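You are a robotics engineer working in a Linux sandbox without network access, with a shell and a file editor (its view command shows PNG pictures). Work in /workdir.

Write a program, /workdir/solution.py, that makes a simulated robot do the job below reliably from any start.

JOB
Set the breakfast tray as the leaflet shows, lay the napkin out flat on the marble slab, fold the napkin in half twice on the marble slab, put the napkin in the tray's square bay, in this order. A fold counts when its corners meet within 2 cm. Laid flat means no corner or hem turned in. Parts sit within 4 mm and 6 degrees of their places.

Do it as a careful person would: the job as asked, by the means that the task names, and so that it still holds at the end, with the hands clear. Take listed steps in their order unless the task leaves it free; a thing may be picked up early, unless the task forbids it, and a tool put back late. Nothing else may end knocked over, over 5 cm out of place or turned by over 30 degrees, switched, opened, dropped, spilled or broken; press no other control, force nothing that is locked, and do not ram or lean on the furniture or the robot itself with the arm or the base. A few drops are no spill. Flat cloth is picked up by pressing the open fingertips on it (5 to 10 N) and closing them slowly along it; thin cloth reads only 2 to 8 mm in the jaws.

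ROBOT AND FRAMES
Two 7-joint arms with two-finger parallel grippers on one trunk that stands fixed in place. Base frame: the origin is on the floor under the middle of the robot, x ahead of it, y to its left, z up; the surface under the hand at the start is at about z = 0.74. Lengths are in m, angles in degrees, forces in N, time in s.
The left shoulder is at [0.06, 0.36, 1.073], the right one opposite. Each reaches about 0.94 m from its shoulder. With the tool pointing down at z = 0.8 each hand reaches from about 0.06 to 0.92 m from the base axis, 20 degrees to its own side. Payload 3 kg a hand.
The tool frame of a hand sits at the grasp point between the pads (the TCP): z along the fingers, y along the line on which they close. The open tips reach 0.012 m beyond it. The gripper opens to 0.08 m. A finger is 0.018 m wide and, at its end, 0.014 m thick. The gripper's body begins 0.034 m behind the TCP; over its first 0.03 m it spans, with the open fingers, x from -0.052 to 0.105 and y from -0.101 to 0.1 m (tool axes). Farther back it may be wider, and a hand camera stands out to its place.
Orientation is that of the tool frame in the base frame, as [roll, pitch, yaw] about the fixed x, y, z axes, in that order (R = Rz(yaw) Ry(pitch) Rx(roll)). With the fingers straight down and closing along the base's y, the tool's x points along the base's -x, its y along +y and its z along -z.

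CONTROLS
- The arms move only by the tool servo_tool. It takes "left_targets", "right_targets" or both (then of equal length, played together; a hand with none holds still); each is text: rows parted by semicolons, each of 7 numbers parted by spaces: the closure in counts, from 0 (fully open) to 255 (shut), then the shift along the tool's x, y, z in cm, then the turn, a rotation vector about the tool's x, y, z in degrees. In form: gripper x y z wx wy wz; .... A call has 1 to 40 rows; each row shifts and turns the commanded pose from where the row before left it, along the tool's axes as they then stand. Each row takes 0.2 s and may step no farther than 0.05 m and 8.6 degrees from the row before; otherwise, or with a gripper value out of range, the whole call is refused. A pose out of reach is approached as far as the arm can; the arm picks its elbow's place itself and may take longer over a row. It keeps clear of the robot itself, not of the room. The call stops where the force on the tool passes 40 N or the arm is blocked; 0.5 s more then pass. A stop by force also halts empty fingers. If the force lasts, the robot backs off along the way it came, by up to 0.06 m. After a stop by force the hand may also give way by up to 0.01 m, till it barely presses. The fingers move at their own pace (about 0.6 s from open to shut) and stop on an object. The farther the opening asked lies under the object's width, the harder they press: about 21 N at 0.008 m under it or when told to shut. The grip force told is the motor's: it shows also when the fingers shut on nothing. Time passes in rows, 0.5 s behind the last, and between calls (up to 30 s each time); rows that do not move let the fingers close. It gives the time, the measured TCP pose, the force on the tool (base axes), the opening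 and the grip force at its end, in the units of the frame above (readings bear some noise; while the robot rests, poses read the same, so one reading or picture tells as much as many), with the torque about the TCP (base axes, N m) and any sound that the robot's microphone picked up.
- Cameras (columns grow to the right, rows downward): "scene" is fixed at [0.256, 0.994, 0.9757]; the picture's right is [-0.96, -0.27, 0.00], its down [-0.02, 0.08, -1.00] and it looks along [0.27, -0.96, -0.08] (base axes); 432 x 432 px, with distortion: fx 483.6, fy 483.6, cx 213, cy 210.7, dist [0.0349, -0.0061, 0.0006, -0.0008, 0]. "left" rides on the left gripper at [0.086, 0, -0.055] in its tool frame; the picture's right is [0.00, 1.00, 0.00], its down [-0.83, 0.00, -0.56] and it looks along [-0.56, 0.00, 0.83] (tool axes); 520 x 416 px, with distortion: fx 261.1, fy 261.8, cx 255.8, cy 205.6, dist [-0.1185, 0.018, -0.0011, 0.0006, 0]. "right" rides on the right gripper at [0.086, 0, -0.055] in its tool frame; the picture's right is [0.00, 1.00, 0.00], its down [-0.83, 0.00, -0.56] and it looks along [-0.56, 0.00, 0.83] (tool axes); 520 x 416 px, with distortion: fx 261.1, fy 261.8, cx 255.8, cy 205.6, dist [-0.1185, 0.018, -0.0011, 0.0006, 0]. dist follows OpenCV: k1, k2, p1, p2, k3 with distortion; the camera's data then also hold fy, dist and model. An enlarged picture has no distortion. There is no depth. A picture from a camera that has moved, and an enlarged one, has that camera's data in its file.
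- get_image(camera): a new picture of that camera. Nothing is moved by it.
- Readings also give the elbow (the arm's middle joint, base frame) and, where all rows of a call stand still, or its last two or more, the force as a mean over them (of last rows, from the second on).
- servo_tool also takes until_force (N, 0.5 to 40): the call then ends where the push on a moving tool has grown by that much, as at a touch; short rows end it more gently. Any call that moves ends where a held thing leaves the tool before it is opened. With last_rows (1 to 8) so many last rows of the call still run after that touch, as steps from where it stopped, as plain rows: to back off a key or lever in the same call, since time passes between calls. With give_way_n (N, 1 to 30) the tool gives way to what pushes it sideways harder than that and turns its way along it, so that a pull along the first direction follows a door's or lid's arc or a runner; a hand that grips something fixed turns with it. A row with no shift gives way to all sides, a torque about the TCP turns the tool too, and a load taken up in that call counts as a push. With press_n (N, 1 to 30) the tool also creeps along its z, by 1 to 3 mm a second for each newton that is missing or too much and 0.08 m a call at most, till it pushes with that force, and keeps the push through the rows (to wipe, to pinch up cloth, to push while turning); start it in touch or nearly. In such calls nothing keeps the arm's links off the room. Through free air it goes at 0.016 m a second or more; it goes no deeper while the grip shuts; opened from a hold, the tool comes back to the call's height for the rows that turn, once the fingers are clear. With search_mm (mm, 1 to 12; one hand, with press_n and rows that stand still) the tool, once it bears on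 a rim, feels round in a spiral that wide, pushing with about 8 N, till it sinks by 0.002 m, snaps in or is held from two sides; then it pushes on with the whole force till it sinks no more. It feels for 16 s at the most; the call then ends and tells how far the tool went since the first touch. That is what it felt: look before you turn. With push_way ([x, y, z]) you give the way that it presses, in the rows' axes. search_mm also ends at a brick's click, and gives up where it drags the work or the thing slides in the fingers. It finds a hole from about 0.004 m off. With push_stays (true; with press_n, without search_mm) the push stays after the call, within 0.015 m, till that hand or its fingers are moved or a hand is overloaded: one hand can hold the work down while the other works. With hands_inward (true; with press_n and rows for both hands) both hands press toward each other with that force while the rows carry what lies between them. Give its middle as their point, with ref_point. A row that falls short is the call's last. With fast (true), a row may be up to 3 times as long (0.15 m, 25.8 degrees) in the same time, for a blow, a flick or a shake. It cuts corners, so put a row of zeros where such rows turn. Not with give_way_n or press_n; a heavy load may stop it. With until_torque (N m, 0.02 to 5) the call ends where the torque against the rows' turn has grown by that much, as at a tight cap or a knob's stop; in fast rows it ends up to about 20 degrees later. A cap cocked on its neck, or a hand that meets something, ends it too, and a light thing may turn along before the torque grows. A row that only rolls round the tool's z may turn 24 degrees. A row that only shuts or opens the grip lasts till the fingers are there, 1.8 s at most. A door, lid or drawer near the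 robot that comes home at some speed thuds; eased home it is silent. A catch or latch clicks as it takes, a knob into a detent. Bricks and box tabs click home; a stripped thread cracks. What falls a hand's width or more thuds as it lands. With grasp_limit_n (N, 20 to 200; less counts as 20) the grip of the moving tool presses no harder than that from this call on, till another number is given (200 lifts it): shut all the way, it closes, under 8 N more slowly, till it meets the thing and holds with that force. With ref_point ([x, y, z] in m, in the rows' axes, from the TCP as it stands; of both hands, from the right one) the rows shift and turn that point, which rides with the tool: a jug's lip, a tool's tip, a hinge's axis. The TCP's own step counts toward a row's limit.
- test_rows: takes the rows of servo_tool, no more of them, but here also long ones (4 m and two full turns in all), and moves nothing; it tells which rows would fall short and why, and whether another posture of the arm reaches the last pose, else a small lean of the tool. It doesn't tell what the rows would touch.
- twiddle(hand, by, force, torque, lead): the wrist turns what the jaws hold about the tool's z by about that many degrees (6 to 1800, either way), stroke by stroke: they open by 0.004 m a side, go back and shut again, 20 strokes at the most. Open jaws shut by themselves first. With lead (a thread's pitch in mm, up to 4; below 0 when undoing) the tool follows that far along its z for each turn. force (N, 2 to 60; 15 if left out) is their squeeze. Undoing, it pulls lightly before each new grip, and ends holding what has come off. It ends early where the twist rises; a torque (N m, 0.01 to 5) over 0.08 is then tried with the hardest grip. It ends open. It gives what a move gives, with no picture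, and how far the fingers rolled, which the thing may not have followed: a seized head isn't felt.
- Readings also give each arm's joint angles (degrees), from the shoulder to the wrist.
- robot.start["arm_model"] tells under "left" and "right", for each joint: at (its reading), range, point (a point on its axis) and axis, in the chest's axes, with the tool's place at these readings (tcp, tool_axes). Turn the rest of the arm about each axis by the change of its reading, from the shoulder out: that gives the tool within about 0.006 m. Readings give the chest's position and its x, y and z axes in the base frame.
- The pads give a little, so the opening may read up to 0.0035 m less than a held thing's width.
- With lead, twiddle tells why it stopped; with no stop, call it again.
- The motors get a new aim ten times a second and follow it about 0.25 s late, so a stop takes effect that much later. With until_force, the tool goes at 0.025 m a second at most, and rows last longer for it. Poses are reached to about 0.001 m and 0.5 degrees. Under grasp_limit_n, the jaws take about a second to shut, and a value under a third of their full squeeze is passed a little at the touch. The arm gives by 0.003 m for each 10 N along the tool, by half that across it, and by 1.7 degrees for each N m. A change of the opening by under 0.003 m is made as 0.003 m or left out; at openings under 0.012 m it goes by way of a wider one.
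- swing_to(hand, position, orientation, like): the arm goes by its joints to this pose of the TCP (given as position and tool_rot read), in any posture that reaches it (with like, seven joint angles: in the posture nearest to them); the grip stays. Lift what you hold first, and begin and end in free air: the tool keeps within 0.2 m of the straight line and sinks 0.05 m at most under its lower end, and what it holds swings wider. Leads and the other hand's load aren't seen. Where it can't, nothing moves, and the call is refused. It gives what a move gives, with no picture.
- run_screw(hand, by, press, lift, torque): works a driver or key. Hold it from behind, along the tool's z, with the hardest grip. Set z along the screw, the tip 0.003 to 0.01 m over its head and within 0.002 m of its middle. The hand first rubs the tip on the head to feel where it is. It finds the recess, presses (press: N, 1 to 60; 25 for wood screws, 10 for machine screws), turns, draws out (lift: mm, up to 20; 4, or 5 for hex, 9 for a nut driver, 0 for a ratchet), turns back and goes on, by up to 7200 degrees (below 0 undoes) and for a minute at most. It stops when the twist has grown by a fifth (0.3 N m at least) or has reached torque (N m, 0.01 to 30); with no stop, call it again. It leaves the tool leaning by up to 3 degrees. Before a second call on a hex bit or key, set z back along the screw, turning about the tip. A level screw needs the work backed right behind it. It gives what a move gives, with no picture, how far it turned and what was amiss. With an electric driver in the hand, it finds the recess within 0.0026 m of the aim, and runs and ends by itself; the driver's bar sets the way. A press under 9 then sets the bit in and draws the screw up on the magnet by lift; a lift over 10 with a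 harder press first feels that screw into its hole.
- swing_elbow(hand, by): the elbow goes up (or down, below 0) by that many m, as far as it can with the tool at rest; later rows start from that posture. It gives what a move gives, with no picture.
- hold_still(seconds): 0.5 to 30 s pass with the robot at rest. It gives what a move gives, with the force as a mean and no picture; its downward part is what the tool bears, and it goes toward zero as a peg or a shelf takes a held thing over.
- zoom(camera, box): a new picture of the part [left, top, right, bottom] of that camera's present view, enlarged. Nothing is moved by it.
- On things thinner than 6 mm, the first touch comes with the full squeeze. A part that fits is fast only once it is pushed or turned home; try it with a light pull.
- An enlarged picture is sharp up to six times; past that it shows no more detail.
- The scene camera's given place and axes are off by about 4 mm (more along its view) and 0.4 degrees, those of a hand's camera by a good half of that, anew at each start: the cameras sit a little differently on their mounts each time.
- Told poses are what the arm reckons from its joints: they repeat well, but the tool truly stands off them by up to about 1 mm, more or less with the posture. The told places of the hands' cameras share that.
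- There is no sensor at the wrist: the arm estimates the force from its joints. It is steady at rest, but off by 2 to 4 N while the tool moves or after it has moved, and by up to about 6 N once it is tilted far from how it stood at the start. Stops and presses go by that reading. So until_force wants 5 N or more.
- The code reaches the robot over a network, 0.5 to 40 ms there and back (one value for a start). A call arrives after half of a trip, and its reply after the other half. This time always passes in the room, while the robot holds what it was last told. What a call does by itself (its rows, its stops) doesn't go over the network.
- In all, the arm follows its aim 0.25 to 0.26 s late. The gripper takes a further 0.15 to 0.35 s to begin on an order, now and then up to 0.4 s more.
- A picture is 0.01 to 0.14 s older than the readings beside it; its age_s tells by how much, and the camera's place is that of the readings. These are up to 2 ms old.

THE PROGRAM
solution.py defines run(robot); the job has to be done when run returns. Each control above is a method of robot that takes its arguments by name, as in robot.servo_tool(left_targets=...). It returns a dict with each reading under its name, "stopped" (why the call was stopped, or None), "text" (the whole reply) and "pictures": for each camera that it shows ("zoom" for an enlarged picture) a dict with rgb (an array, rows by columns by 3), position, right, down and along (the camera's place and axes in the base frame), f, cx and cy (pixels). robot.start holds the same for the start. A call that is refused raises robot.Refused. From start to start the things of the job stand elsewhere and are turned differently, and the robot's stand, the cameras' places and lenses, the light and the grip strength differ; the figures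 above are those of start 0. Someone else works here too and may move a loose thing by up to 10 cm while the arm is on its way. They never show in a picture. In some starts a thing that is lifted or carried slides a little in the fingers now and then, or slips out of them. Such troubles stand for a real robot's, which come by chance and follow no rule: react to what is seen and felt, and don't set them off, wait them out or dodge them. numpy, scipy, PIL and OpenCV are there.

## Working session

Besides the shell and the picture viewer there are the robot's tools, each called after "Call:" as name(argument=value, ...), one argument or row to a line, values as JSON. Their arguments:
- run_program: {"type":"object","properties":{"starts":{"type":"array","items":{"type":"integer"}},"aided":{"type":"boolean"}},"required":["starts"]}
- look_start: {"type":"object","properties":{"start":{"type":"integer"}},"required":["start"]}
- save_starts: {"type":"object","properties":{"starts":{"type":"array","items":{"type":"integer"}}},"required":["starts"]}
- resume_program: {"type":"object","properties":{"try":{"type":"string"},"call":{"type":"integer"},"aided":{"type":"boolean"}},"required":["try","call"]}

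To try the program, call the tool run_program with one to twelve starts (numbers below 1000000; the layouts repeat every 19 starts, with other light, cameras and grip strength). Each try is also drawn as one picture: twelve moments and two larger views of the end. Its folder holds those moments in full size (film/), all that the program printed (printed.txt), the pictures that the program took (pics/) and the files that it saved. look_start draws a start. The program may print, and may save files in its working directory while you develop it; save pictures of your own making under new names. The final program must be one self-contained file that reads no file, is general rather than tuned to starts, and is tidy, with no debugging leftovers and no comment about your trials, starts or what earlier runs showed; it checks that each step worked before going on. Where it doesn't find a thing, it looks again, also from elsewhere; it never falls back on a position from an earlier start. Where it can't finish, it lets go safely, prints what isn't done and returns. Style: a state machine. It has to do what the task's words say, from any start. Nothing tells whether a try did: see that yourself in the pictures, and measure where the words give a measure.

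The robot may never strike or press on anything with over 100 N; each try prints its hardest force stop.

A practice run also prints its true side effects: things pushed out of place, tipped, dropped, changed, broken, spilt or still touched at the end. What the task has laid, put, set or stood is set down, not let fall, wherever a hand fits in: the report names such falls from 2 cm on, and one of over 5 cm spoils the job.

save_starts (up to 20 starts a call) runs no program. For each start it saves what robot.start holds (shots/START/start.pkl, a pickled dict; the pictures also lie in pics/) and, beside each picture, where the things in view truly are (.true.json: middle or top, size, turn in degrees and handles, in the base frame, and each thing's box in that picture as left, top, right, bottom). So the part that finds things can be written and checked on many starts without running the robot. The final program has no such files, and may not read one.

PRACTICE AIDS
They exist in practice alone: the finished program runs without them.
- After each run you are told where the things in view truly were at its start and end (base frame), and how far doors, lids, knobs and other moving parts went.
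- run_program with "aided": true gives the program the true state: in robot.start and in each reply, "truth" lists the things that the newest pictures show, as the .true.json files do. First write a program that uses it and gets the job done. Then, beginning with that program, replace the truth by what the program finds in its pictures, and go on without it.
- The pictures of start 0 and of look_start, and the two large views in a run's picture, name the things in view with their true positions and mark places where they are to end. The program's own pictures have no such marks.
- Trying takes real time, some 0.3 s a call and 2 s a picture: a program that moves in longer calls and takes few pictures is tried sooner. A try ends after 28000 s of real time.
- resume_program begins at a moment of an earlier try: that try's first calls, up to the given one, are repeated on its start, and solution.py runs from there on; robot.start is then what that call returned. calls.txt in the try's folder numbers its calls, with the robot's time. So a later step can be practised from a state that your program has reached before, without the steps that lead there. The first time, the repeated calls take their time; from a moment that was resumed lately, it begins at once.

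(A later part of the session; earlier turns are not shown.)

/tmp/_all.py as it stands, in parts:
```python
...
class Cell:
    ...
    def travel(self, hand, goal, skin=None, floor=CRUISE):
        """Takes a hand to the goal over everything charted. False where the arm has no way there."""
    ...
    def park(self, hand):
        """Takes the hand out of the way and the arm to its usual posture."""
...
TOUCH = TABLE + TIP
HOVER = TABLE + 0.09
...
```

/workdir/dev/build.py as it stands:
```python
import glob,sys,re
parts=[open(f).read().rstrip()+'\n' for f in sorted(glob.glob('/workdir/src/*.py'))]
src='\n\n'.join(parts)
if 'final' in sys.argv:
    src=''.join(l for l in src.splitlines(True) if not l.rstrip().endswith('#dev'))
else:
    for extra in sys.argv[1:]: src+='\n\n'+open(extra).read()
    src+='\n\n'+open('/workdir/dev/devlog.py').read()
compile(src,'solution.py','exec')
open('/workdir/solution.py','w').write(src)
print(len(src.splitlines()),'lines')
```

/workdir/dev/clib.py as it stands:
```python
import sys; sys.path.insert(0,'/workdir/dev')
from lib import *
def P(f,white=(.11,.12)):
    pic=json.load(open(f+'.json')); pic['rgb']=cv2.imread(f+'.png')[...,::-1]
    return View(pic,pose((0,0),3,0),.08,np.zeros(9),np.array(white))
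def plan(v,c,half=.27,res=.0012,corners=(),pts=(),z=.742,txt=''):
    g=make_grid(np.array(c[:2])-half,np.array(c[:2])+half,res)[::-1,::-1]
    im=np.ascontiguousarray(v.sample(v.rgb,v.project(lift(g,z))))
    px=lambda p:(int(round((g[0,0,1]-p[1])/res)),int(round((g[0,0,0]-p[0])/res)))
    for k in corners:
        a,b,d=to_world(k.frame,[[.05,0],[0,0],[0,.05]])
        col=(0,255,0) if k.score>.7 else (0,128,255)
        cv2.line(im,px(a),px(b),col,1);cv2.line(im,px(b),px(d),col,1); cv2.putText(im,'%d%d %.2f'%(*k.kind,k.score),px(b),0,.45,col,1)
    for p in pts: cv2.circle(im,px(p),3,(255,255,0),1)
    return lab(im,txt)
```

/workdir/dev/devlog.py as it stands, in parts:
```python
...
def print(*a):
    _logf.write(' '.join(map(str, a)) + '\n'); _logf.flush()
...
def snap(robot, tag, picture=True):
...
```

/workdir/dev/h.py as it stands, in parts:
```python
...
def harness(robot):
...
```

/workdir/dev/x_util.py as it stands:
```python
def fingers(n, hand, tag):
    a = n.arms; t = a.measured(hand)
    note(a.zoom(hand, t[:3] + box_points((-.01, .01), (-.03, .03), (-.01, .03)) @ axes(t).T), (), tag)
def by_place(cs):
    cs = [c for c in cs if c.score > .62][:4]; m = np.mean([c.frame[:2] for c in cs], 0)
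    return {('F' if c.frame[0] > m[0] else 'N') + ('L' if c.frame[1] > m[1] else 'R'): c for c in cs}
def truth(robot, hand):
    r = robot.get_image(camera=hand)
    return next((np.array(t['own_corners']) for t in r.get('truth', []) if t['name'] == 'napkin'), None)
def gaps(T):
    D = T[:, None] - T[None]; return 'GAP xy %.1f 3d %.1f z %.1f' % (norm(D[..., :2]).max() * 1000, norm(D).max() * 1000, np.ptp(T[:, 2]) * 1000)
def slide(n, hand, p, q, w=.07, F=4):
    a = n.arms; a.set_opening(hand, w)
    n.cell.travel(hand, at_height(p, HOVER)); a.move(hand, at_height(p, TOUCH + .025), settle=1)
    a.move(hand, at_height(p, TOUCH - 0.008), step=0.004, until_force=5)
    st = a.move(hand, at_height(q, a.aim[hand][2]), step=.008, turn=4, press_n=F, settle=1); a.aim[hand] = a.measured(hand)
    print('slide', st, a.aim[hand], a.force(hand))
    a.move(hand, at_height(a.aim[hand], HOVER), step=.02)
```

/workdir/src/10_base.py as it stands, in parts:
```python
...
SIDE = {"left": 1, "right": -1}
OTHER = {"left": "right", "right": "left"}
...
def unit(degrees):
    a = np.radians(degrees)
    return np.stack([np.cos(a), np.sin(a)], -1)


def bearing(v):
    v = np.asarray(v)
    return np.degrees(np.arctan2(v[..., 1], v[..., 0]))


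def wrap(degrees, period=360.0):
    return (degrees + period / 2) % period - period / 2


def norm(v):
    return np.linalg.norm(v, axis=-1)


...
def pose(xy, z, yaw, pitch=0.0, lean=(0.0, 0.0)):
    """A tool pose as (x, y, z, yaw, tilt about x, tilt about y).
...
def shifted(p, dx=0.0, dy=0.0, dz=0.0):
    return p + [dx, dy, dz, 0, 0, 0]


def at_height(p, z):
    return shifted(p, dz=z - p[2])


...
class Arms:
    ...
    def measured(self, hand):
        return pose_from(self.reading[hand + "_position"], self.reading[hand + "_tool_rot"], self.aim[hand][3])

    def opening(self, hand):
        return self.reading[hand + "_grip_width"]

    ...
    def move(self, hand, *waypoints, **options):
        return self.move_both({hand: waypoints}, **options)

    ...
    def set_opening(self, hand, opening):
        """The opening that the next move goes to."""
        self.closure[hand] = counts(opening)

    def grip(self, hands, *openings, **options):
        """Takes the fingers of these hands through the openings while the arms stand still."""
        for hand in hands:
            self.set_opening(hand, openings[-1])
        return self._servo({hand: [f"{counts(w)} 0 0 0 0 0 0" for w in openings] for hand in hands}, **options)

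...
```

```bash
cd /workdir; for d in runs/034_* runs/035_*; do grep -v "^  v\|^True\|joints" $d/log.txt | cut -c1-260 | tail -32; done; python3 dev/see.py 6 0.6 034_:'*held*,*up*,*k3*,*open*,*fold2*' 035_:'*held*,*up*,*k3*,*open*,*fold2*'
```

```text
BASE 015_start5 [ 0.6447 -0.062   0.    ] [ 0.8147 -0.0407 -0.0096]
NAP before [[0.726, 0.122, 0.744], [0.716, -0.194, 0.756], [0.717, -0.194, 0.741], [0.707, 0.113, 0.743]] 0.51 0.756
slide None [ 0.6196 -0.0416  0.7535 45.2     0.1419 -0.1409] [-0.3 -0.8  5.1]
NAP turned [[0.467, 0.061, 0.744], [0.782, 0.017, 0.756], [0.783, 0.016, 0.741], [0.474, 0.042, 0.743]] 0.51 0.756
  PINCH ('left', array([  0.4767,   0.0347,   0.752 , -96.4007, -11.9252,   1.3378]), np.float64(0.7554), 0.0062) ('right', array([ 0.4611, -0.0863,  0.752 , 83.5993, 11.9252, -1.3378]), np.float64(0.7549), 0.0052)
    width 0.0021 0.0031
NAP held [[0.476, 0.057, 0.766], [0.766, 0.013, 0.756], [0.769, 0.009, 0.741], [0.459, 0.024, 0.75]] 0.49 0.775
  carry (array([  0.4543,   0.0376,   0.8177, -96.5105]), 0.0021) (array([ 0.4414, -0.0847,  0.8203, 83.7104]), 0.0031) 
  carry (array([  0.4741,   0.0351,   0.8973, -96.521 ]), 0.0021) (array([ 0.4615, -0.0866,  0.8998, 83.7104]), 0.0031) 
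NAP up [[0.475, 0.057, 0.889], [0.69, 0.019, 0.755], [0.693, 0.016, 0.741], [0.43, -0.062, 0.812]] 0.36 0.902
  carry (array([  0.5679,   0.016 ,   0.8716, -96.5105]), 0.0021) (array([ 0.5553, -0.1061,  0.8749, 83.7104]), 0.0031) 
NAP k0 [[0.569, 0.038, 0.863], [0.691, 0.019, 0.755], [0.693, 0.016, 0.741], [0.518, -0.094, 0.793]] 0.27 0.877
  carry (array([  0.6188,   0.01  ,   0.8399, -96.121 ]), 0.0021) (array([ 0.6049, -0.1116,  0.8397, 83.7104]), 0.0031) 
NAP k1 [[0.619, 0.032, 0.831], [0.691, 0.019, 0.755], [0.693, 0.016, 0.741], [0.562, -0.102, 0.773]] 0.25 0.842
  carry (array([  0.6536,   0.0058,   0.8049, -96.1105]), 0.0021) (array([ 0.6405, -0.1151,  0.8052, 83.7104]), 0.0031) 
NAP k2 [[0.654, 0.027, 0.796], [0.691, 0.019, 0.755], [0.693, 0.016, 0.741], [0.581, -0.103, 0.765]] 0.25 0.807
  carry (array([  0.6734,   0.0034,   0.7798, -96.121 ]), 0.0021) (array([ 0.6603, -0.1174,  0.7798, 83.7104]), 0.0031) 
NAP k3 [[0.674, 0.025, 0.771], [0.691, 0.024, 0.756], [0.694, 0.019, 0.741], [0.593, -0.107, 0.762]] 0.25 0.782
  carry (array([  0.6784,   0.0066,   0.7615, -96.1105]), 0.0021) (array([ 0.6658, -0.1141,  0.7622, 83.7104]), 0.0031) 
NAP k4 [[0.679, 0.029, 0.753], [0.692, 0.025, 0.754], [0.694, 0.018, 0.741], [0.597, -0.105, 0.76]] 0.24 0.765
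NAP open [[0.684, 0.028, 0.767], [0.69, 0.029, 0.754], [0.693, 0.02, 0.741], [0.594, -0.106, 0.759]] 0.25 0.772
NAP fold2 [[0.72, 0.029, 0.746], [0.692, 0.032, 0.754], [0.696, 0.022, 0.741], [0.607, -0.111, 0.759]] 0.26 0.769
GAP xy 179.9 3d 180.4 z 18.0
BASE 016_start14 [ 0.5451 -0.0648  0.    ] [0.7175 0.0196 5.0152]
NAP before [[0.587, 0.102, 0.758], [0.609, -0.205, 0.754], [0.614, -0.217, 0.744], [0.598, 0.093, 0.75]] 0.51 0.758
slide None [ 0.5201 -0.0444  0.7534 44.8997 -0.0005 -0.2828] [ 1.6 -0.4  5. ]
NAP turned [[0.366, 0.037, 0.758], [0.672, 0.02, 0.754], [0.685, 0.024, 0.744], [0.377, 0.048, 0.75]] 0.51 0.758
  PINCH ('left', array([  0.3784,   0.026 ,   0.752 , -93.8203, -11.9733,   0.7995]), np.float64(0.7549), 0.009) ('right', array([ 0.3683, -0.0956,  0.752 , 86.1797, 11.9733, -0.7995]), np.float64(0.755), 0.0018)
    width 0.009 0.0018
NAP held [[0.376, 0.04, 0.763], [0.657, 0.012, 0.754], [0.67, 0.016, 0.744], [0.358, 0.041, 0.753]] 0.48 0.779
  carry (array([  0.3567,   0.0279,   0.8204, -93.8106]), 0.009) (array([ 0.349 , -0.0947,  0.8171, 86.0103]), 0.0018) 
  carry (array([  0.3773,   0.0263,   0.9004, -93.7687]), 0.009) (array([ 0.3684, -0.0961,  0.8971, 86.0103]), 0.0018) 
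NAP up [[0.376, 0.039, 0.89], [0.583, 0.018, 0.753], [0.596, 0.022, 0.744], [0.32, -0.083, 0.748]] 0.36 0.902
  carry (array([  0.4653,   0.0119,   0.8746, -93.7687]), 0.009) (array([ 0.458 , -0.1105,  0.8727, 86.0103]), 0.0018) 
NAP k0 [[0.464, 0.025, 0.864], [0.583, 0.018, 0.753], [0.596, 0.022, 0.744], [0.378, -0.108, 0.749]] 0.31 0.876
  carry (array([  0.5157,   0.0085,   0.8404, -93.7687]), 0.009) (array([ 0.5076, -0.115 ,  0.8375, 86.0103]), 0.0018) 
NAP k1 [[0.514, 0.022, 0.83], [0.583, 0.018, 0.753], [0.596, 0.022, 0.744], [0.393, -0.108, 0.751]] 0.29 0.841
  carry (array([  0.5511,   0.0066,   0.8046, -93.7687]), 0.009) (array([ 0.5432, -0.1166,  0.8027, 86.0103]), 0.0018) 
NAP k2 [[0.55, 0.02, 0.794], [0.584, 0.018, 0.753], [0.596, 0.022, 0.744], [0.414, -0.107, 0.752]] 0.26 0.806
  carry (array([  0.571 ,   0.0045,   0.78  , -93.8687]), 0.009) (array([ 0.563 , -0.1182,  0.7771, 86.0103]), 0.0018) 
NAP k3 [[0.57, 0.018, 0.77], [0.585, 0.019, 0.754], [0.596, 0.023, 0.744], [0.425, -0.111, 0.752]] 0.25 0.781
  carry (array([  0.5769,   0.0053,   0.7621, -93.7687]), 0.009) (array([ 0.5707, -0.1166,  0.7638, 86.5685]), 0.0018) 
NAP k4 [[0.576, 0.019, 0.752], [0.584, 0.021, 0.751], [0.596, 0.023, 0.743], [0.429, -0.113, 0.752]] 0.25 0.768
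NAP open [[0.57, 0.021, 0.762], [0.586, 0.023, 0.75], [0.596, 0.023, 0.744], [0.428, -0.113, 0.752]] 0.25 0.767
NAP fold2 [[0.623, 0.02, 0.745], [0.589, 0.025, 0.746], [0.596, 0.023, 0.742], [0.432, -0.116, 0.752]] 0.27 0.766
GAP xy 234.5 3d 234.6 z 10.0
```

View /workdir/view/a.png

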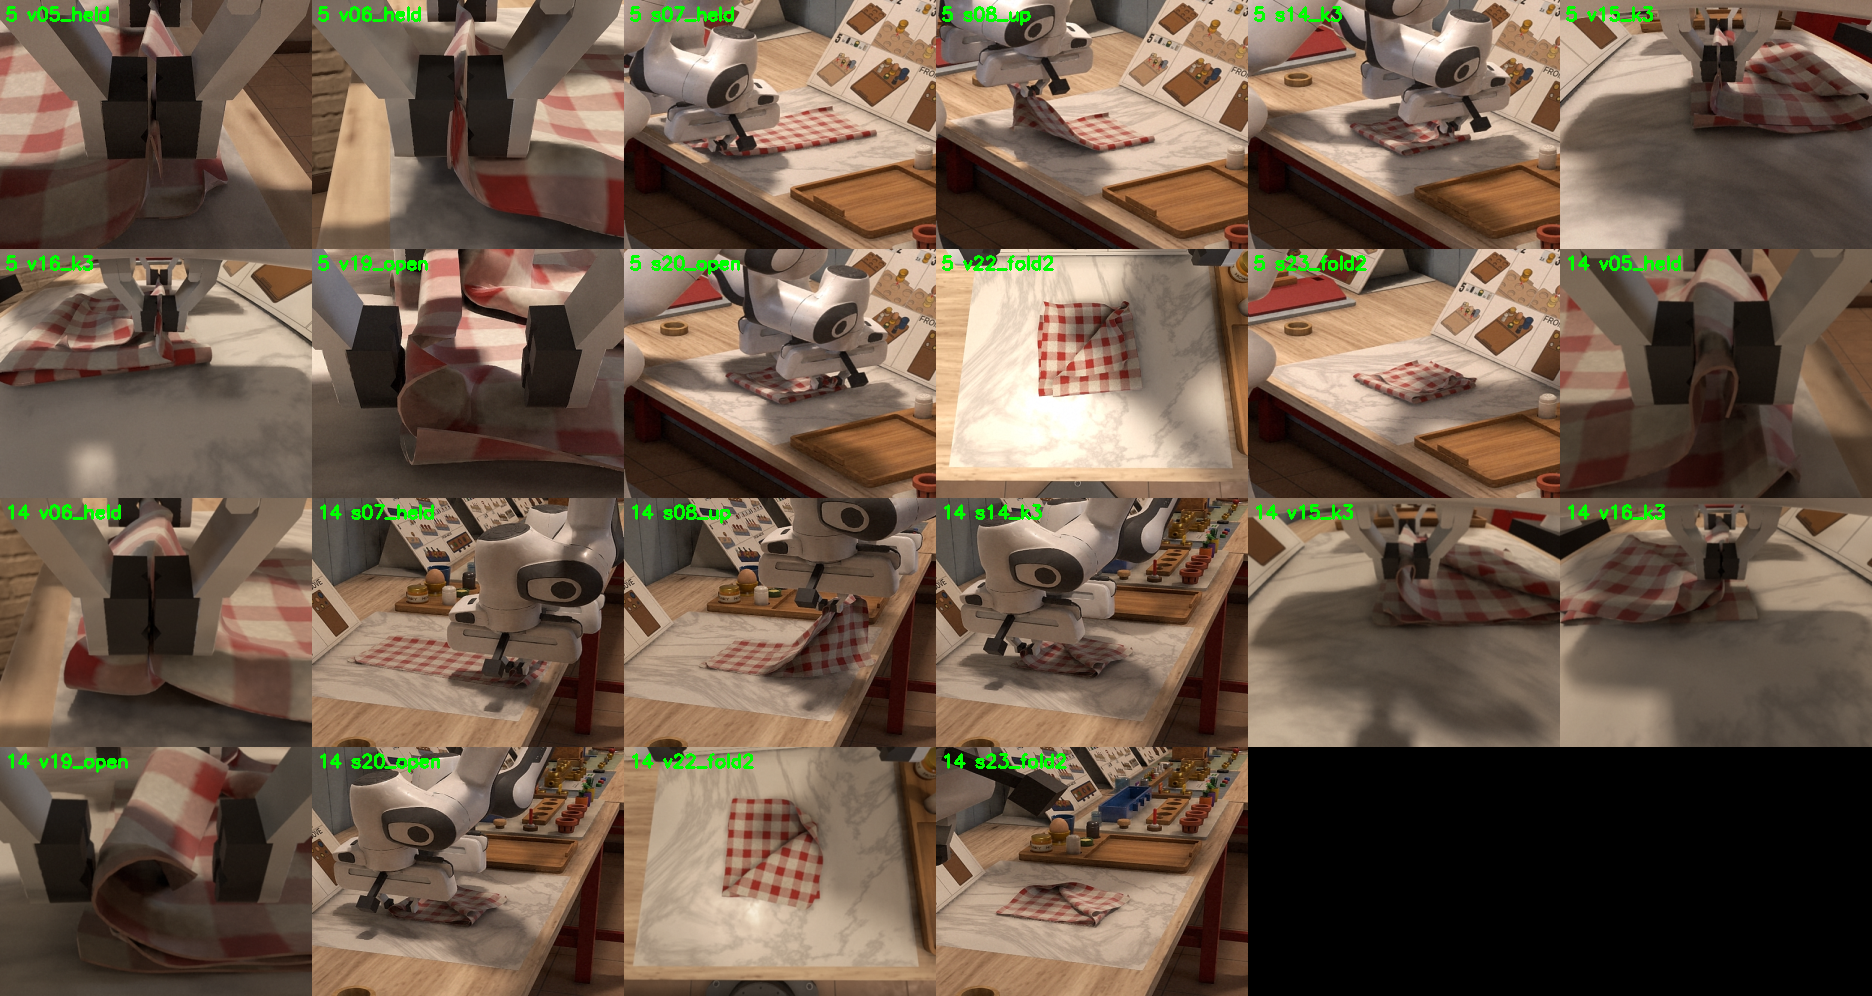

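```bash
cd /workdir && cat > dev/x_two.py <<'E'
def trial(n, hand, d, a_, b_, w, roll, F, slow):
    a, cell, robot = n.arms, n.cell, n.arms.robot
    T = snap(robot, 'pre'); i, j = ([0, 3], [1, 2]) if hand == 'left' else ([1, 2], [0, 3])
    c = T[i, :2].mean(0); u = T[j, :2].mean(0) - c; u /= norm(u); v = unit(bearing(u) - 90 * SIDE[hand])
    D = np.cos(np.radians(d)) * u + np.sin(np.radians(d)) * v
    yaw = wrap(bearing(D) + 90, 180)
    p = pose(c + a_ * u + b_ * v, TOUCH, yaw, 0, -roll * D)
    a.set_opening(hand, w); ok = cell.travel(hand, at_height(p, HOVER))
    if not ok: print('NOREACH'); return
    a.move(hand, at_height(p, TOUCH + .03), settle=2)
    a.move(hand, at_height(p, TOUCH - .008), step=.004, until_force=5)
    ws = [w, w, w] + (list(np.arange(w - slow, .0139, -slow)) if slow else [.014]) + [0, 0, 0]
    a.grip([hand], *ws, press_n=F); a.aim[hand] = a.measured(hand); z = a.aim[hand][2]; w0 = a.opening(hand)
    a.move(hand, at_height(p, TOUCH + .03), step=.01, settle=1); fingers(n, hand, 'held')
    a.move(hand, at_height(p, TOUCH + .06), step=.01, settle=1)
    U = snap(robot, 'up')
    print('RES', hand, (d, a_, b_, w, roll, F, slow), 'off', np.round(1000 * np.array([(T[i[0], :2] - T[i[1], :2]) @ u, (T[i[0], :2] - T[i[1], :2]) @ v])), 'z0', T[i, 2], 'z %.4f w %.4f %.4f' % (z, w0, a.opening(hand)), 'UP', U[i, 2])
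    a.move(hand, at_height(shifted(p, *(-.01 * D)), TOUCH + .008), step=.01, settle=1)
    a.set_opening(hand, .03); a.move(hand, a.aim[hand], settle=3)
    a.move(hand, shifted(a.aim[hand], *(-.04 * D)), step=.008); a.move(hand, at_height(a.aim[hand], HOVER), step=.02)
def run(robot):
    cell, n = harness(robot)
    for hand, V in zip(('right', 'left'), VARIANTS):
        cell.park(OTHER[hand])
        for k in range(2): trial(n, hand, *V)
E
cat > dev/v.py <<'E'
VARIANTS = [(45, .008, .008, .04, 0, 7, 0)] * 2
E
python3 dev/build.py dev/h.py dev/x_util.py dev/v.py dev/x_two.py
```

```text
1610 lines
```

Call:
resume_program(
  try="027_start14",
  call=566,
  aided=true,
)

```text
start 14: the program ran to its end; ended at 913 s after 61 calls; force stops 0; side effects: none; picture: runs/036_start14/film.png
truly, at the start (base frame, m): blue coffee beaker middle [0.377, 0.318, 0.773], turned 169.0 degrees; small honey pot middle [0.515, 0.179, 0.766], turned 90.0 degrees; yellow egg cup middle [0.602, 0.244, 0.763], turned -98.0 degrees; boiled egg middle [0.398, 0.233, 0.767], turned -148.0 degrees; salt shaker middle [0.496, 0.252, 0.769], turned -28.0 degrees; pepper shaker middle [0.653, 0.354, 0.769], turned -22.0 degrees; green butter pot middle [0.453, 0.33, 0.754], turned 93.0 degrees; napkin middle [0.494, -0.045, 0.753], its own corners [[0.527, -0.013, 0.741], [0.595, -0.073, 0.741], [0.525, -0.192, 0.741], [0.347, 0.01, 0.741]], 38% lying open; marble slab top [0.545, -0.06, 0.74], turned 90.0 degrees; tray's square bay top [0.471, -0.406, 0.747], turned -90.0 degrees; wooden egg rest middle [0.51, 0.32, 0.749], turned -90.0 degrees; red feeder roof middle [0.575, 0.5, 0.78], turned 0.0 degrees; fat ball middle [0.405, 0.45, 0.781], turned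 -90.0 degrees; breakfast tray middle [0.538, -0.406, 0.756], turned -90.0 degrees; breakfast leaflet middle [0.814, 0.033, 0.873], turned -85.0 degrees; fat ball middle [0.405, 0.53, 0.781], turned -90.0 degrees
truly, at the end (base frame, m): blue coffee beaker middle [0.676, -0.477, 0.78], turned 19.0 degrees; small honey pot middle [0.676, -0.335, 0.773], turned 153.0 degrees; yellow egg cup middle [0.661, -0.406, 0.77], turned -111.0 degrees; boiled egg middle [0.661, -0.406, 0.802], turned 152.0 degrees; salt shaker middle [0.606, -0.336, 0.776], turned -118.0 degrees; pepper shaker middle [0.605, -0.475, 0.776], turned -22.0 degrees; green butter pot middle [0.6, -0.405, 0.761], turned -162.0 degrees; napkin middle [0.59, -0.055, 0.742], its own corners [[0.641, 0.109, 0.765], [0.674, -0.194, 0.75], [0.668, -0.214, 0.741], [0.651, 0.089, 0.741]], 51% lying open; marble slab top [0.545, -0.06, 0.74], turned 90.0 degrees; tray's square bay top [0.471, -0.406, 0.747], turned -90.0 degrees; breakfast leaflet middle [0.814, 0.033, 0.873], turned -85.0 degrees; wooden egg rest middle [0.51, 0.32, 0.749], turned -90.0 degrees; slotted plant pot middle [0.405, -0.61, 0.771], turned -90.0 degrees; level float middle [0.49, -0.605, 0.785], turned -90.0 degrees; slotted plant pot middle [0.405, -0.693, 0.771], turned -90.0 degrees; cork stopper middle [0.565, -0.603, 0.765], turned -90.0 degrees
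```

```bash
cd /workdir && echo 'VARIANTS = [(0, .055, .012, .08, 0, 10, .004)] * 2' > dev/v.py && python3 dev/build.py dev/h.py dev/x_util.py dev/v.py dev/x_two.py
```

```text
1610 lines
```

Call:
resume_program(
  try="027_start14",
  call=566,
  aided=true,
)

```text
start 14: the program ran to its end; ended at 938 s after 61 calls; force stops 0; side effects: none; picture: runs/037_start14/film.png
truly, at the start (base frame, m): blue coffee beaker middle [0.377, 0.318, 0.773], turned 169.0 degrees; small honey pot middle [0.515, 0.179, 0.766], turned 90.0 degrees; yellow egg cup middle [0.602, 0.244, 0.763], turned -98.0 degrees; boiled egg middle [0.398, 0.233, 0.767], turned -148.0 degrees; salt shaker middle [0.496, 0.252, 0.769], turned -28.0 degrees; pepper shaker middle [0.653, 0.354, 0.769], turned -22.0 degrees; green butter pot middle [0.453, 0.33, 0.754], turned 93.0 degrees; napkin middle [0.494, -0.045, 0.753], its own corners [[0.527, -0.013, 0.741], [0.595, -0.073, 0.741], [0.525, -0.192, 0.741], [0.347, 0.01, 0.741]], 38% lying open; marble slab top [0.545, -0.06, 0.74], turned 90.0 degrees; tray's square bay top [0.471, -0.406, 0.747], turned -90.0 degrees; wooden egg rest middle [0.51, 0.32, 0.749], turned -90.0 degrees; red feeder roof middle [0.575, 0.5, 0.78], turned 0.0 degrees; fat ball middle [0.405, 0.45, 0.781], turned -90.0 degrees; breakfast tray middle [0.538, -0.406, 0.756], turned -90.0 degrees; breakfast leaflet middle [0.814, 0.033, 0.873], turned -85.0 degrees; fat ball middle [0.405, 0.53, 0.781], turned -90.0 degrees
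truly, at the end (base frame, m): blue coffee beaker middle [0.676, -0.477, 0.78], turned 19.0 degrees; small honey pot middle [0.676, -0.335, 0.773], turned 153.0 degrees; yellow egg cup middle [0.661, -0.406, 0.77], turned -111.0 degrees; boiled egg middle [0.661, -0.406, 0.802], turned 152.0 degrees; salt shaker middle [0.606, -0.336, 0.776], turned -118.0 degrees; pepper shaker middle [0.605, -0.475, 0.776], turned -22.0 degrees; green butter pot middle [0.6, -0.405, 0.761], turned -162.0 degrees; napkin middle [0.599, -0.098, 0.75], its own corners [[0.669, -0.013, 0.75], [0.65, -0.232, 0.747], [0.627, -0.148, 0.741], [0.663, -0.05, 0.743]], 35% lying open; marble slab top [0.545, -0.06, 0.74], turned 90.0 degrees; tray's square bay top [0.471, -0.406, 0.747], turned -90.0 degrees; breakfast leaflet middle [0.814, 0.033, 0.873], turned -85.0 degrees; slotted plant pot middle [0.405, -0.61, 0.771], turned -90.0 degrees; level float middle [0.49, -0.605, 0.785], turned -90.0 degrees; slotted plant pot middle [0.405, -0.693, 0.771], turned -90.0 degrees; cork stopper middle [0.565, -0.603, 0.765], turned -90.0 degrees; slotted plant pot middle [0.405, -0.776, 0.771], turned -90.0 degrees
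```

```bash
cd /workdir && echo 'VARIANTS = [(45, .022, .022, .08, 0.7, 7, .004)] * 2' > dev/v.py && python3 dev/build.py dev/h.py dev/x_util.py dev/v.py dev/x_two.py
```

```text
1610 lines
```

Call:
resume_program(
  try="027_start14",
  call=566,
  aided=true,
)

```text
start 14: the program ran to its end; ended at 924 s after 61 calls; force stops 0; side effects: none; picture: runs/038_start14/film.png
truly, at the start (base frame, m): blue coffee beaker middle [0.377, 0.318, 0.773], turned 169.0 degrees; small honey pot middle [0.515, 0.179, 0.766], turned 90.0 degrees; yellow egg cup middle [0.602, 0.244, 0.763], turned -98.0 degrees; boiled egg middle [0.398, 0.233, 0.767], turned -148.0 degrees; salt shaker middle [0.496, 0.252, 0.769], turned -28.0 degrees; pepper shaker middle [0.653, 0.354, 0.769], turned -22.0 degrees; green butter pot middle [0.453, 0.33, 0.754], turned 93.0 degrees; napkin middle [0.494, -0.045, 0.753], its own corners [[0.527, -0.013, 0.741], [0.595, -0.073, 0.741], [0.525, -0.192, 0.741], [0.347, 0.01, 0.741]], 38% lying open; marble slab top [0.545, -0.06, 0.74], turned 90.0 degrees; tray's square bay top [0.471, -0.406, 0.747], turned -90.0 degrees; wooden egg rest middle [0.51, 0.32, 0.749], turned -90.0 degrees; red feeder roof middle [0.575, 0.5, 0.78], turned 0.0 degrees; fat ball middle [0.405, 0.45, 0.781], turned -90.0 degrees; breakfast tray middle [0.538, -0.406, 0.756], turned -90.0 degrees; breakfast leaflet middle [0.814, 0.033, 0.873], turned -85.0 degrees; fat ball middle [0.405, 0.53, 0.781], turned -90.0 degrees
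truly, at the end (base frame, m): blue coffee beaker middle [0.676, -0.477, 0.78], turned 19.0 degrees; small honey pot middle [0.676, -0.335, 0.773], turned 153.0 degrees; yellow egg cup middle [0.661, -0.406, 0.77], turned -111.0 degrees; boiled egg middle [0.661, -0.406, 0.802], turned 152.0 degrees; salt shaker middle [0.606, -0.336, 0.776], turned -118.0 degrees; pepper shaker middle [0.605, -0.475, 0.776], turned -22.0 degrees; green butter pot middle [0.6, -0.405, 0.761], turned -162.0 degrees; napkin middle [0.623, -0.052, 0.744], its own corners [[0.65, 0.063, 0.741], [0.668, -0.18, 0.741], [0.644, -0.186, 0.741], [0.663, 0.06, 0.751]], 44% lying open; marble slab top [0.545, -0.06, 0.74], turned 90.0 degrees; tray's square bay top [0.471, -0.406, 0.747], turned -90.0 degrees; breakfast leaflet middle [0.814, 0.033, 0.873], turned -85.0 degrees; wooden egg rest middle [0.51, 0.32, 0.749], turned -90.0 degrees; slotted plant pot middle [0.405, -0.61, 0.771], turned -90.0 degrees; level float middle [0.49, -0.605, 0.785], turned -90.0 degrees; slotted plant pot middle [0.405, -0.693, 0.771], turned -90.0 degrees; cork stopper middle [0.565, -0.603, 0.765], turned -90.0 degrees
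```

```bash
cd /workdir; grep -h "RES\|NOREACH\|Error\|HARD\|Trouble" runs/03[678]_*/log.txt | cut -c1-200; python3 dev/see.py 4 0.6 036_:'*held*' 037_:'*held*' 038_:'*held*'
```

```text
RES right (45, 0.008, 0.008, 0.04, 0, 7, 0) off [12.  4.] z0 [0.754 0.744] z 0.7535 w 0.0021 0.0021 UP [0.814 0.81 ]
RES right (45, 0.008, 0.008, 0.04, 0, 7, 0) off [14. -3.] z0 [0.748 0.746] z 0.7535 w 0.0021 0.0021 UP [0.817 0.804]
RES left (45, 0.008, 0.008, 0.04, 0, 7, 0) off [-9. 11.] z0 [0.757 0.75 ] z 0.7532 w 0.0033 0.0024 UP [0.825 0.809]
RES left (45, 0.008, 0.008, 0.04, 0, 7, 0) off [-16.  10.] z0 [0.76  0.741] z 0.7534 w 0.0021 0.0021 UP [0.826 0.798]
RES right (0, 0.055, 0.012, 0.08, 0, 10, 0.004) off [12.  4.] z0 [0.754 0.744] z 0.7536 w 0.0057 0.0030 UP [0.786 0.765]
RES right (0, 0.055, 0.012, 0.08, 0, 10, 0.004) off [-70.  -2.] z0 [0.746 0.741] z 0.7544 w 0.0084 0.0039 UP [0.747 0.741]
RES left (0, 0.055, 0.012, 0.08, 0, 10, 0.004) off [ 0. -2.] z0 [0.754 0.75 ] z 0.7534 w 0.0072 0.0030 UP [0.797 0.783]
RES left (0, 0.055, 0.012, 0.08, 0, 10, 0.004) off [-2. -7.] z0 [0.752 0.747] z 0.7534 w 0.0033 0.0033 UP [0.786 0.778]
RES right (45, 0.022, 0.022, 0.08, 0.7, 7, 0.004) off [12.  4.] z0 [0.754 0.744] z 0.7534 w 0.0024 0.0024 UP [0.824 0.801]
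RES right (45, 0.022, 0.022, 0.08, 0.7, 7, 0.004) off [ -3. -27.] z0 [0.756 0.741] z 0.7532 w 0.0027 0.0027 UP [0.798 0.799]
RES left (45, 0.022, 0.022, 0.08, 0.7, 7, 0.004) off [-7. 12.] z0 [0.757 0.75 ] z 0.7533 w 0.0027 0.0027 UP [0.828 0.812]
RES left (45, 0.022, 0.022, 0.08, 0.7, 7, 0.004) off [-36.  -1.] z0 [0.75  0.745] z 0.7531 w 0.0057 0.0033 UP [0.788 0.816]
```

View /workdir/view/a.png

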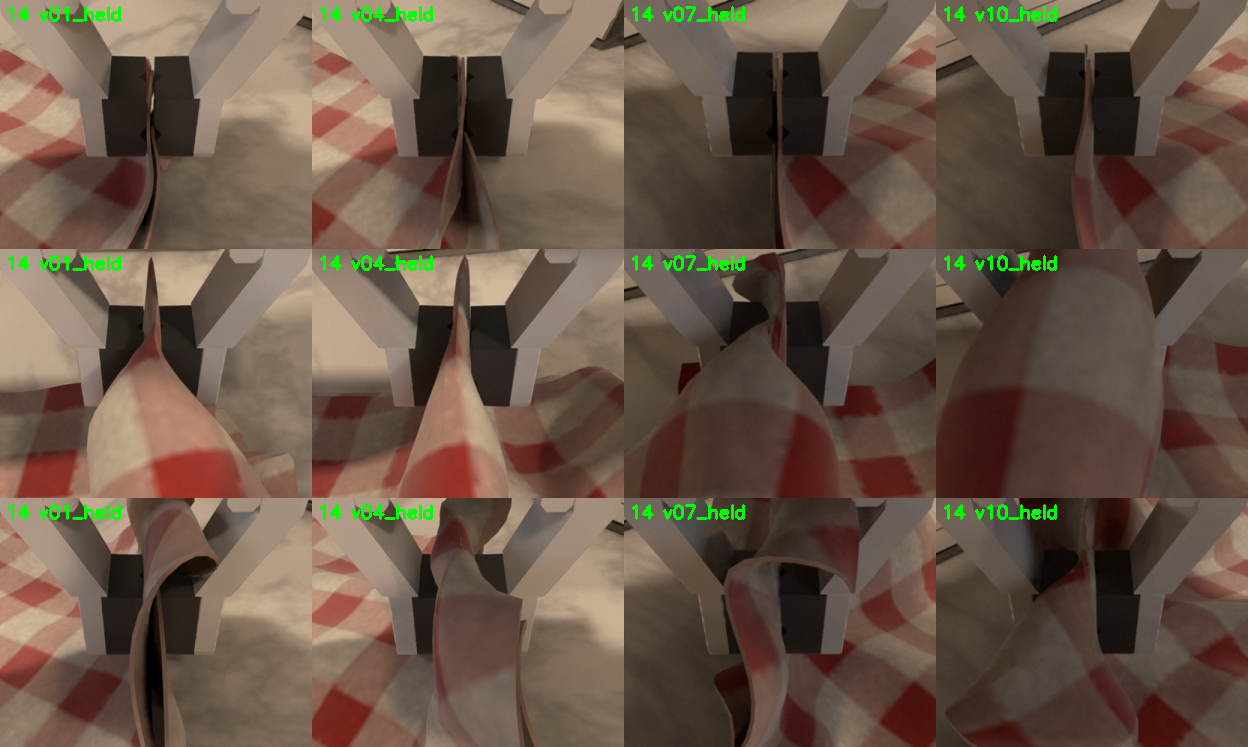

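```bash
cd /workdir && ls runs/019_start5 runs/020_start14 runs/026_start5 runs/027_start14 runs/034_start5 | grep -v "^c[0-9]" | tr '\n' ' '; grep -h NAP runs/026_start5/log.txt runs/027_start14/log.txt | cut -c1-130; grep -h "carry\|PINCH\|span" runs/027_start14/log.txt | cut -c1-170
```

```text
runs/019_start5: calls.txt film film.png log.txt pics printed.txt s01_heap.png s04_taut.png s05_laid.png s07_flat.png solution.py v00_c.pkl v02_c.pkl v03_c.pkl v06_c.pkl  runs/020_start14: calls.txt film film.png log.txt pics printed.txt s01_heap.png s04_taut.png s05_laid.png s07_flat.png solution.py v00_c.pkl v02_c.pkl v03_c.pkl v06_c.pkl  runs/026_start5: calls.txt film film.png log.txt pics printed.txt s04_held.png s05_up.png s08_k0.png s09_k1.png s11_k2.png s12_k3.png s14_k4.png s17_open.png s19_fold1.png solution.py v00_c.pkl v01_c.pkl v02_c.pkl v03_held.pkl v06_up.pkl v07_up.pkl v10_k1.pkl v13_k3.pkl v15_end.pkl v16_open.pkl v18_c.pkl  runs/027_start14: calls.txt film film.png log.txt pics printed.txt s05_held.png s06_up.png s09_k0.png s10_k1.png s12_k2.png s13_k3.png s15_k4.png s18_open.png s20_fold1.png solution.py v00_c.pkl v01_c.pkl v02_c.pkl v03_c.pkl v04_held.pkl v07_up.pkl v08_up.pkl v11_k1.pkl v14_k3.pkl v16_end.pkl v17_open.pkl v19_c.pkl  runs/034_start5: calls.txt film film.png log.txt pics printed.txt s00_before.png s02_turned.png s07_held.png s08_up.png s09_k0.png s10_k1.png s13_k2.png s14_k3.png s17_k4.png s20_open.png s23_fold2.png solution.py v01_turned.pkl v03_hover.pkl v04_hover.pkl v05_held.pkl v06_held.pkl v11_k1.pkl v12_k1.pkl v15_k3.pkl v16_k3.pkl v18_end.pkl v19_open.pkl v21_after.pkl v22_fold2.pkl NAP held [[0.488, 0.132, 0.766], [0.488, -0.188, 0.762], [0.779, -0.191, 0.751], [0.77, 0.117, 0.747]] 0.93 0.775
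NAP up [[0.475, 0.128, 0.88], [0.474, -0.193, 0.875], [0.703, -0.194, 0.751], [0.696, 0.107, 0.747]] 0.74 0.889
NAP k0 [[0.575, 0.126, 0.858], [0.572, -0.194, 0.855], [0.703, -0.194, 0.751], [0.696, 0.107, 0.747]] 0.53 0.867
NAP k1 [[0.634, 0.125, 0.823], [0.632, -0.196, 0.819], [0.703, -0.194, 0.751], [0.696, 0.107, 0.747]] 0.48 0.832
NAP k2 [[0.669, 0.125, 0.787], [0.667, -0.196, 0.788], [0.704, -0.195, 0.751], [0.696, 0.107, 0.747]] 0.46 0.8
NAP k3 [[0.689, 0.123, 0.765], [0.688, -0.197, 0.763], [0.705, -0.195, 0.751], [0.696, 0.107, 0.747]] 0.45 0.775
NAP k4 [[0.693, 0.122, 0.748], [0.707, -0.197, 0.746], [0.716, -0.194, 0.741], [0.696, 0.106, 0.746]] 0.46 0.758
NAP open [[0.68, 0.12, 0.757], [0.694, -0.198, 0.743], [0.716, -0.194, 0.746], [0.705, 0.11, 0.747]] 0.46 0.757
NAP fold1 [[0.726, 0.122, 0.744], [0.716, -0.194, 0.756], [0.717, -0.194, 0.741], [0.707, 0.113, 0.743]] 0.51 0.756
NAP held [[0.386, 0.126, 0.761], [0.365, -0.165, 0.764], [0.667, -0.2, 0.744], [0.671, 0.111, 0.752]] 0.97 0.774
NAP up [[0.376, 0.109, 0.877], [0.375, -0.182, 0.877], [0.607, -0.213, 0.744], [0.604, 0.094, 0.752]] 0.75 0.888
NAP k0 [[0.449, 0.098, 0.856], [0.471, -0.193, 0.856], [0.612, -0.216, 0.744], [0.598, 0.094, 0.752]] 0.57 0.868
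NAP k1 [[0.501, 0.1, 0.821], [0.532, -0.19, 0.825], [0.612, -0.216, 0.744], [0.598, 0.094, 0.752]] 0.51 0.834
NAP k2 [[0.537, 0.103, 0.787], [0.568, -0.186, 0.789], [0.612, -0.216, 0.744], [0.598, 0.094, 0.752]] 0.51 0.799
NAP k3 [[0.556, 0.105, 0.762], [0.588, -0.183, 0.765], [0.612, -0.215, 0.744], [0.6, 0.095, 0.752]] 0.52 0.774
NAP k4 [[0.56, 0.095, 0.745], [0.594, -0.193, 0.747], [0.614, -0.217, 0.744], [0.596, 0.09, 0.751]] 0.5 0.757
NAP open [[0.579, 0.093, 0.762], [0.599, -0.196, 0.753], [0.614, -0.217, 0.744], [0.598, 0.091, 0.752]] 0.51 0.762
NAP fold1 [[0.587, 0.102, 0.758], [0.609, -0.205, 0.754], [0.614, -0.217, 0.744], [0.598, 0.093, 0.75]] 0.51 0.758
  PINCH left [   0.3872    0.1265    0.752  -138.216    -0.        0.    ] 0.7534 0.0
  PINCH left [   0.3872    0.1265    0.752  -138.216    -0.        0.    ] 0.753 0.0015
  PINCH right [  0.3643  -0.1642   0.752  133.56    -0.       0.    ] 0.7532 0.0018
span 0.29167179068451293
  carry (array([  0.3758,   0.1108,   0.89  , -89.9   ]), 0.0015) (array([ 0.3746, -0.1812,  0.888 , 90.2003]), 0.0018) 
  carry (array([  0.4482,   0.0989,   0.8691, -70.6999]), 0.0015) (array([ 0.4709, -0.1922,  0.8666, 79.6001]), 0.0018) 
  carry (array([  0.4999,   0.1005,   0.834 , -53.7001]), 0.0015) (array([ 0.5327, -0.1894,  0.8353, 66.8998]), 0.0018) 
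  carry (array([  0.5347,   0.1044,   0.7992, -38.4998]), 0.0015) (array([ 0.5684, -0.1855,  0.7998, 51.9997]), 0.0018) 
  carry (array([  0.5548,   0.1061,   0.7744, -38.4998]), 0.0015) (array([ 0.5887, -0.1831,  0.7751, 51.9997]), 0.0018) 
  carry (array([  0.5584,   0.0957,   0.7571, -38.0998]), 0.0015) (array([ 0.5946, -0.1932,  0.7578, 51.9997]), 0.0018) 
```

```bash
cd /workdir && cat dev/x_iron.py; for d in runs/02[89]_* runs/03[01]_*; do echo $d; grep -h "NAP" $d/log.txt | cut -c1-135 | head -14; done
```

```text
def run(robot):
    cell, n = harness(robot); a, room = cell.arms, cell.room
    hand = 'left'; cell.park('right')
    def report(tag):
        a.move(hand, at_height(a.aim[hand], TOUCH + .06), step=.02)
        r = robot.zoom(camera=hand, box=[130, 104, 390, 312]); cv2.imwrite(f's{next(_SEQ):02d}_{tag}.png', r['pictures']['zoom']['rgb'][::-1, ::-1, ::-1])
        T = truth(robot, hand); print('NAP', tag, T[2:].tolist(), 'hems', norm(T[:, :2] - np.roll(T, 1, 0)[:, :2])); return T
    def down(p):
        a.move(hand, at_height(p, TOUCH + .06), at_height(p, TOUCH + .02), settle=1)
        a.move(hand, at_height(p, TOUCH - 0.008), step=0.004, until_force=5)
    a.set_opening(hand, 0)
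    cell.travel(hand, pose(room.on_slab(.1, .16), TOUCH + .06, 0, -15))
    T = report('before')
    if room.slab[0] > .6:
        for k, (back, wait) in enumerate(((.018, .5), (.008, .5), (.018, 6))):
            down(pose(T[3, :2] - back, 0, 0, -15)); robot.hold_still(seconds=wait); T = report(f'pat{k}')
        a.set_opening(hand, 0); down(pose(T[3, :2] - .03, 0, 0, -15))
        z = a.aim[hand][2]; a.move(hand, at_height(a.aim[hand], z + .0025)); a.move(hand, shifted(a.aim[hand], .02, .04), step=.006); T = report('skim')
    else:
        for k, (bx, by) in enumerate(((.012, .025), (.03, .025))):
            a.set_opening(hand, 0); down(pose(T[3, :2] - [bx, by], 0, 0, -15))
            a.grip(hand, 0, .02, .04, .06, .06, press_n=4); a.aim[hand] = a.measured(hand); T = report(f'part{k}')
        a.set_opening(hand, 0); down(pose(T[3, :2] - .012, 0, 0, -15)); robot.hold_still(seconds=.5); T = report('pat')
    cell.park('left'); n.corners(n.overview('right')); snap(robot, 'end')
runs/028_start5
NAP before [[0.796, -0.192, 0.75], [0.788, 0.116, 0.747]] hems [0.3114 0.321  0.316  0.3081]
NAP pat0 [[0.796, -0.192, 0.75], [0.789, 0.115, 0.747]] hems [0.3124 0.321  0.316  0.3071]
NAP pat1 [[0.796, -0.192, 0.75], [0.789, 0.115, 0.747]] hems [0.3124 0.321  0.316  0.3071]
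NAP pat2 [[0.796, -0.192, 0.75], [0.789, 0.115, 0.747]] hems [0.3124 0.321  0.316  0.3071]
NAP skim [[0.796, -0.192, 0.75], [0.79, 0.115, 0.747]] hems [0.3134 0.321  0.316  0.3071]
NAP end [[0.477, 0.131, 0.742], [0.48, -0.19, 0.741], [0.796, -0.192, 0.75], [0.79, 0.115, 0.747]] 0.96 0.754
runs/029_start14
NAP before [[0.682, -0.206, 0.744], [0.691, 0.105, 0.752]] hems [0.3134 0.3195 0.3218 0.3111]
NAP part0 [[0.682, -0.206, 0.744], [0.694, 0.104, 0.751]] hems [0.3165 0.3195 0.3218 0.3102]
NAP part1 [[0.696, -0.184, 0.744], [0.694, 0.126, 0.751]] hems [0.3174 0.32   0.322  0.31  ]
NAP pat [[0.696, -0.184, 0.744], [0.695, 0.126, 0.749]] hems [0.3174 0.321  0.322  0.31  ]
NAP end [[0.378, 0.142, 0.741], [0.374, -0.179, 0.741], [0.696, -0.184, 0.744], [0.695, 0.126, 0.749]] 0.99 0.749
runs/030_start5
NAP before [[0.726, 0.122, 0.744], [0.716, -0.194, 0.756], [0.717, -0.194, 0.741], [0.707, 0.113, 0.743]] 0.51 0.756
NAP held [[0.725, 0.121, 0.745], [0.716, -0.195, 0.756], [0.717, -0.194, 0.741], [0.706, 0.111, 0.744]] 0.5 0.756
runs/031_start14
NAP before [[0.587, 0.102, 0.758], [0.609, -0.205, 0.754], [0.614, -0.217, 0.744], [0.598, 0.093, 0.75]] 0.51 0.758
NAP held [[0.573, 0.112, 0.754], [0.605, -0.19, 0.753], [0.61, -0.207, 0.744], [0.598, 0.099, 0.751]] 0.5 0.774
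NAP k1 [[0.574, 0.013, 0.858], [0.606, -0.189, 0.754], [0.61, -0.207, 0.744], [0.605, 0.095, 0.756]] 0.38 0.891
NAP k3 [[0.586, -0.101, 0.807], [0.606, -0.189, 0.754], [0.61, -0.207, 0.744], [0.621, -0.001, 0.741]] 0.33 0.836
NAP k5 [[0.597, -0.155, 0.758], [0.606, -0.19, 0.752], [0.61, -0.207, 0.744], [0.611, -0.024, 0.741]] 0.29 0.778
NAP k6 [[0.599, -0.163, 0.76], [0.612, -0.194, 0.745], [0.609, -0.208, 0.745], [0.609, -0.025, 0.741]] 0.29 0.775
NAP open [[0.601, -0.164, 0.759], [0.612, -0.194, 0.742], [0.609, -0.208, 0.745], [0.609, -0.025, 0.741]] 0.29 0.776
NAP fold2 [[0.599, -0.199, 0.763], [0.611, -0.198, 0.743], [0.608, -0.212, 0.741], [0.605, -0.051, 0.762]] 0.3 0.768
```

```bash
cd /workdir && python3 dev/see.py 4 0.9 026_:'v15*,v16*,s19*,v03*' 027_:'v16*,v17*,s20*,v04*'
```

```text
(no output)
```

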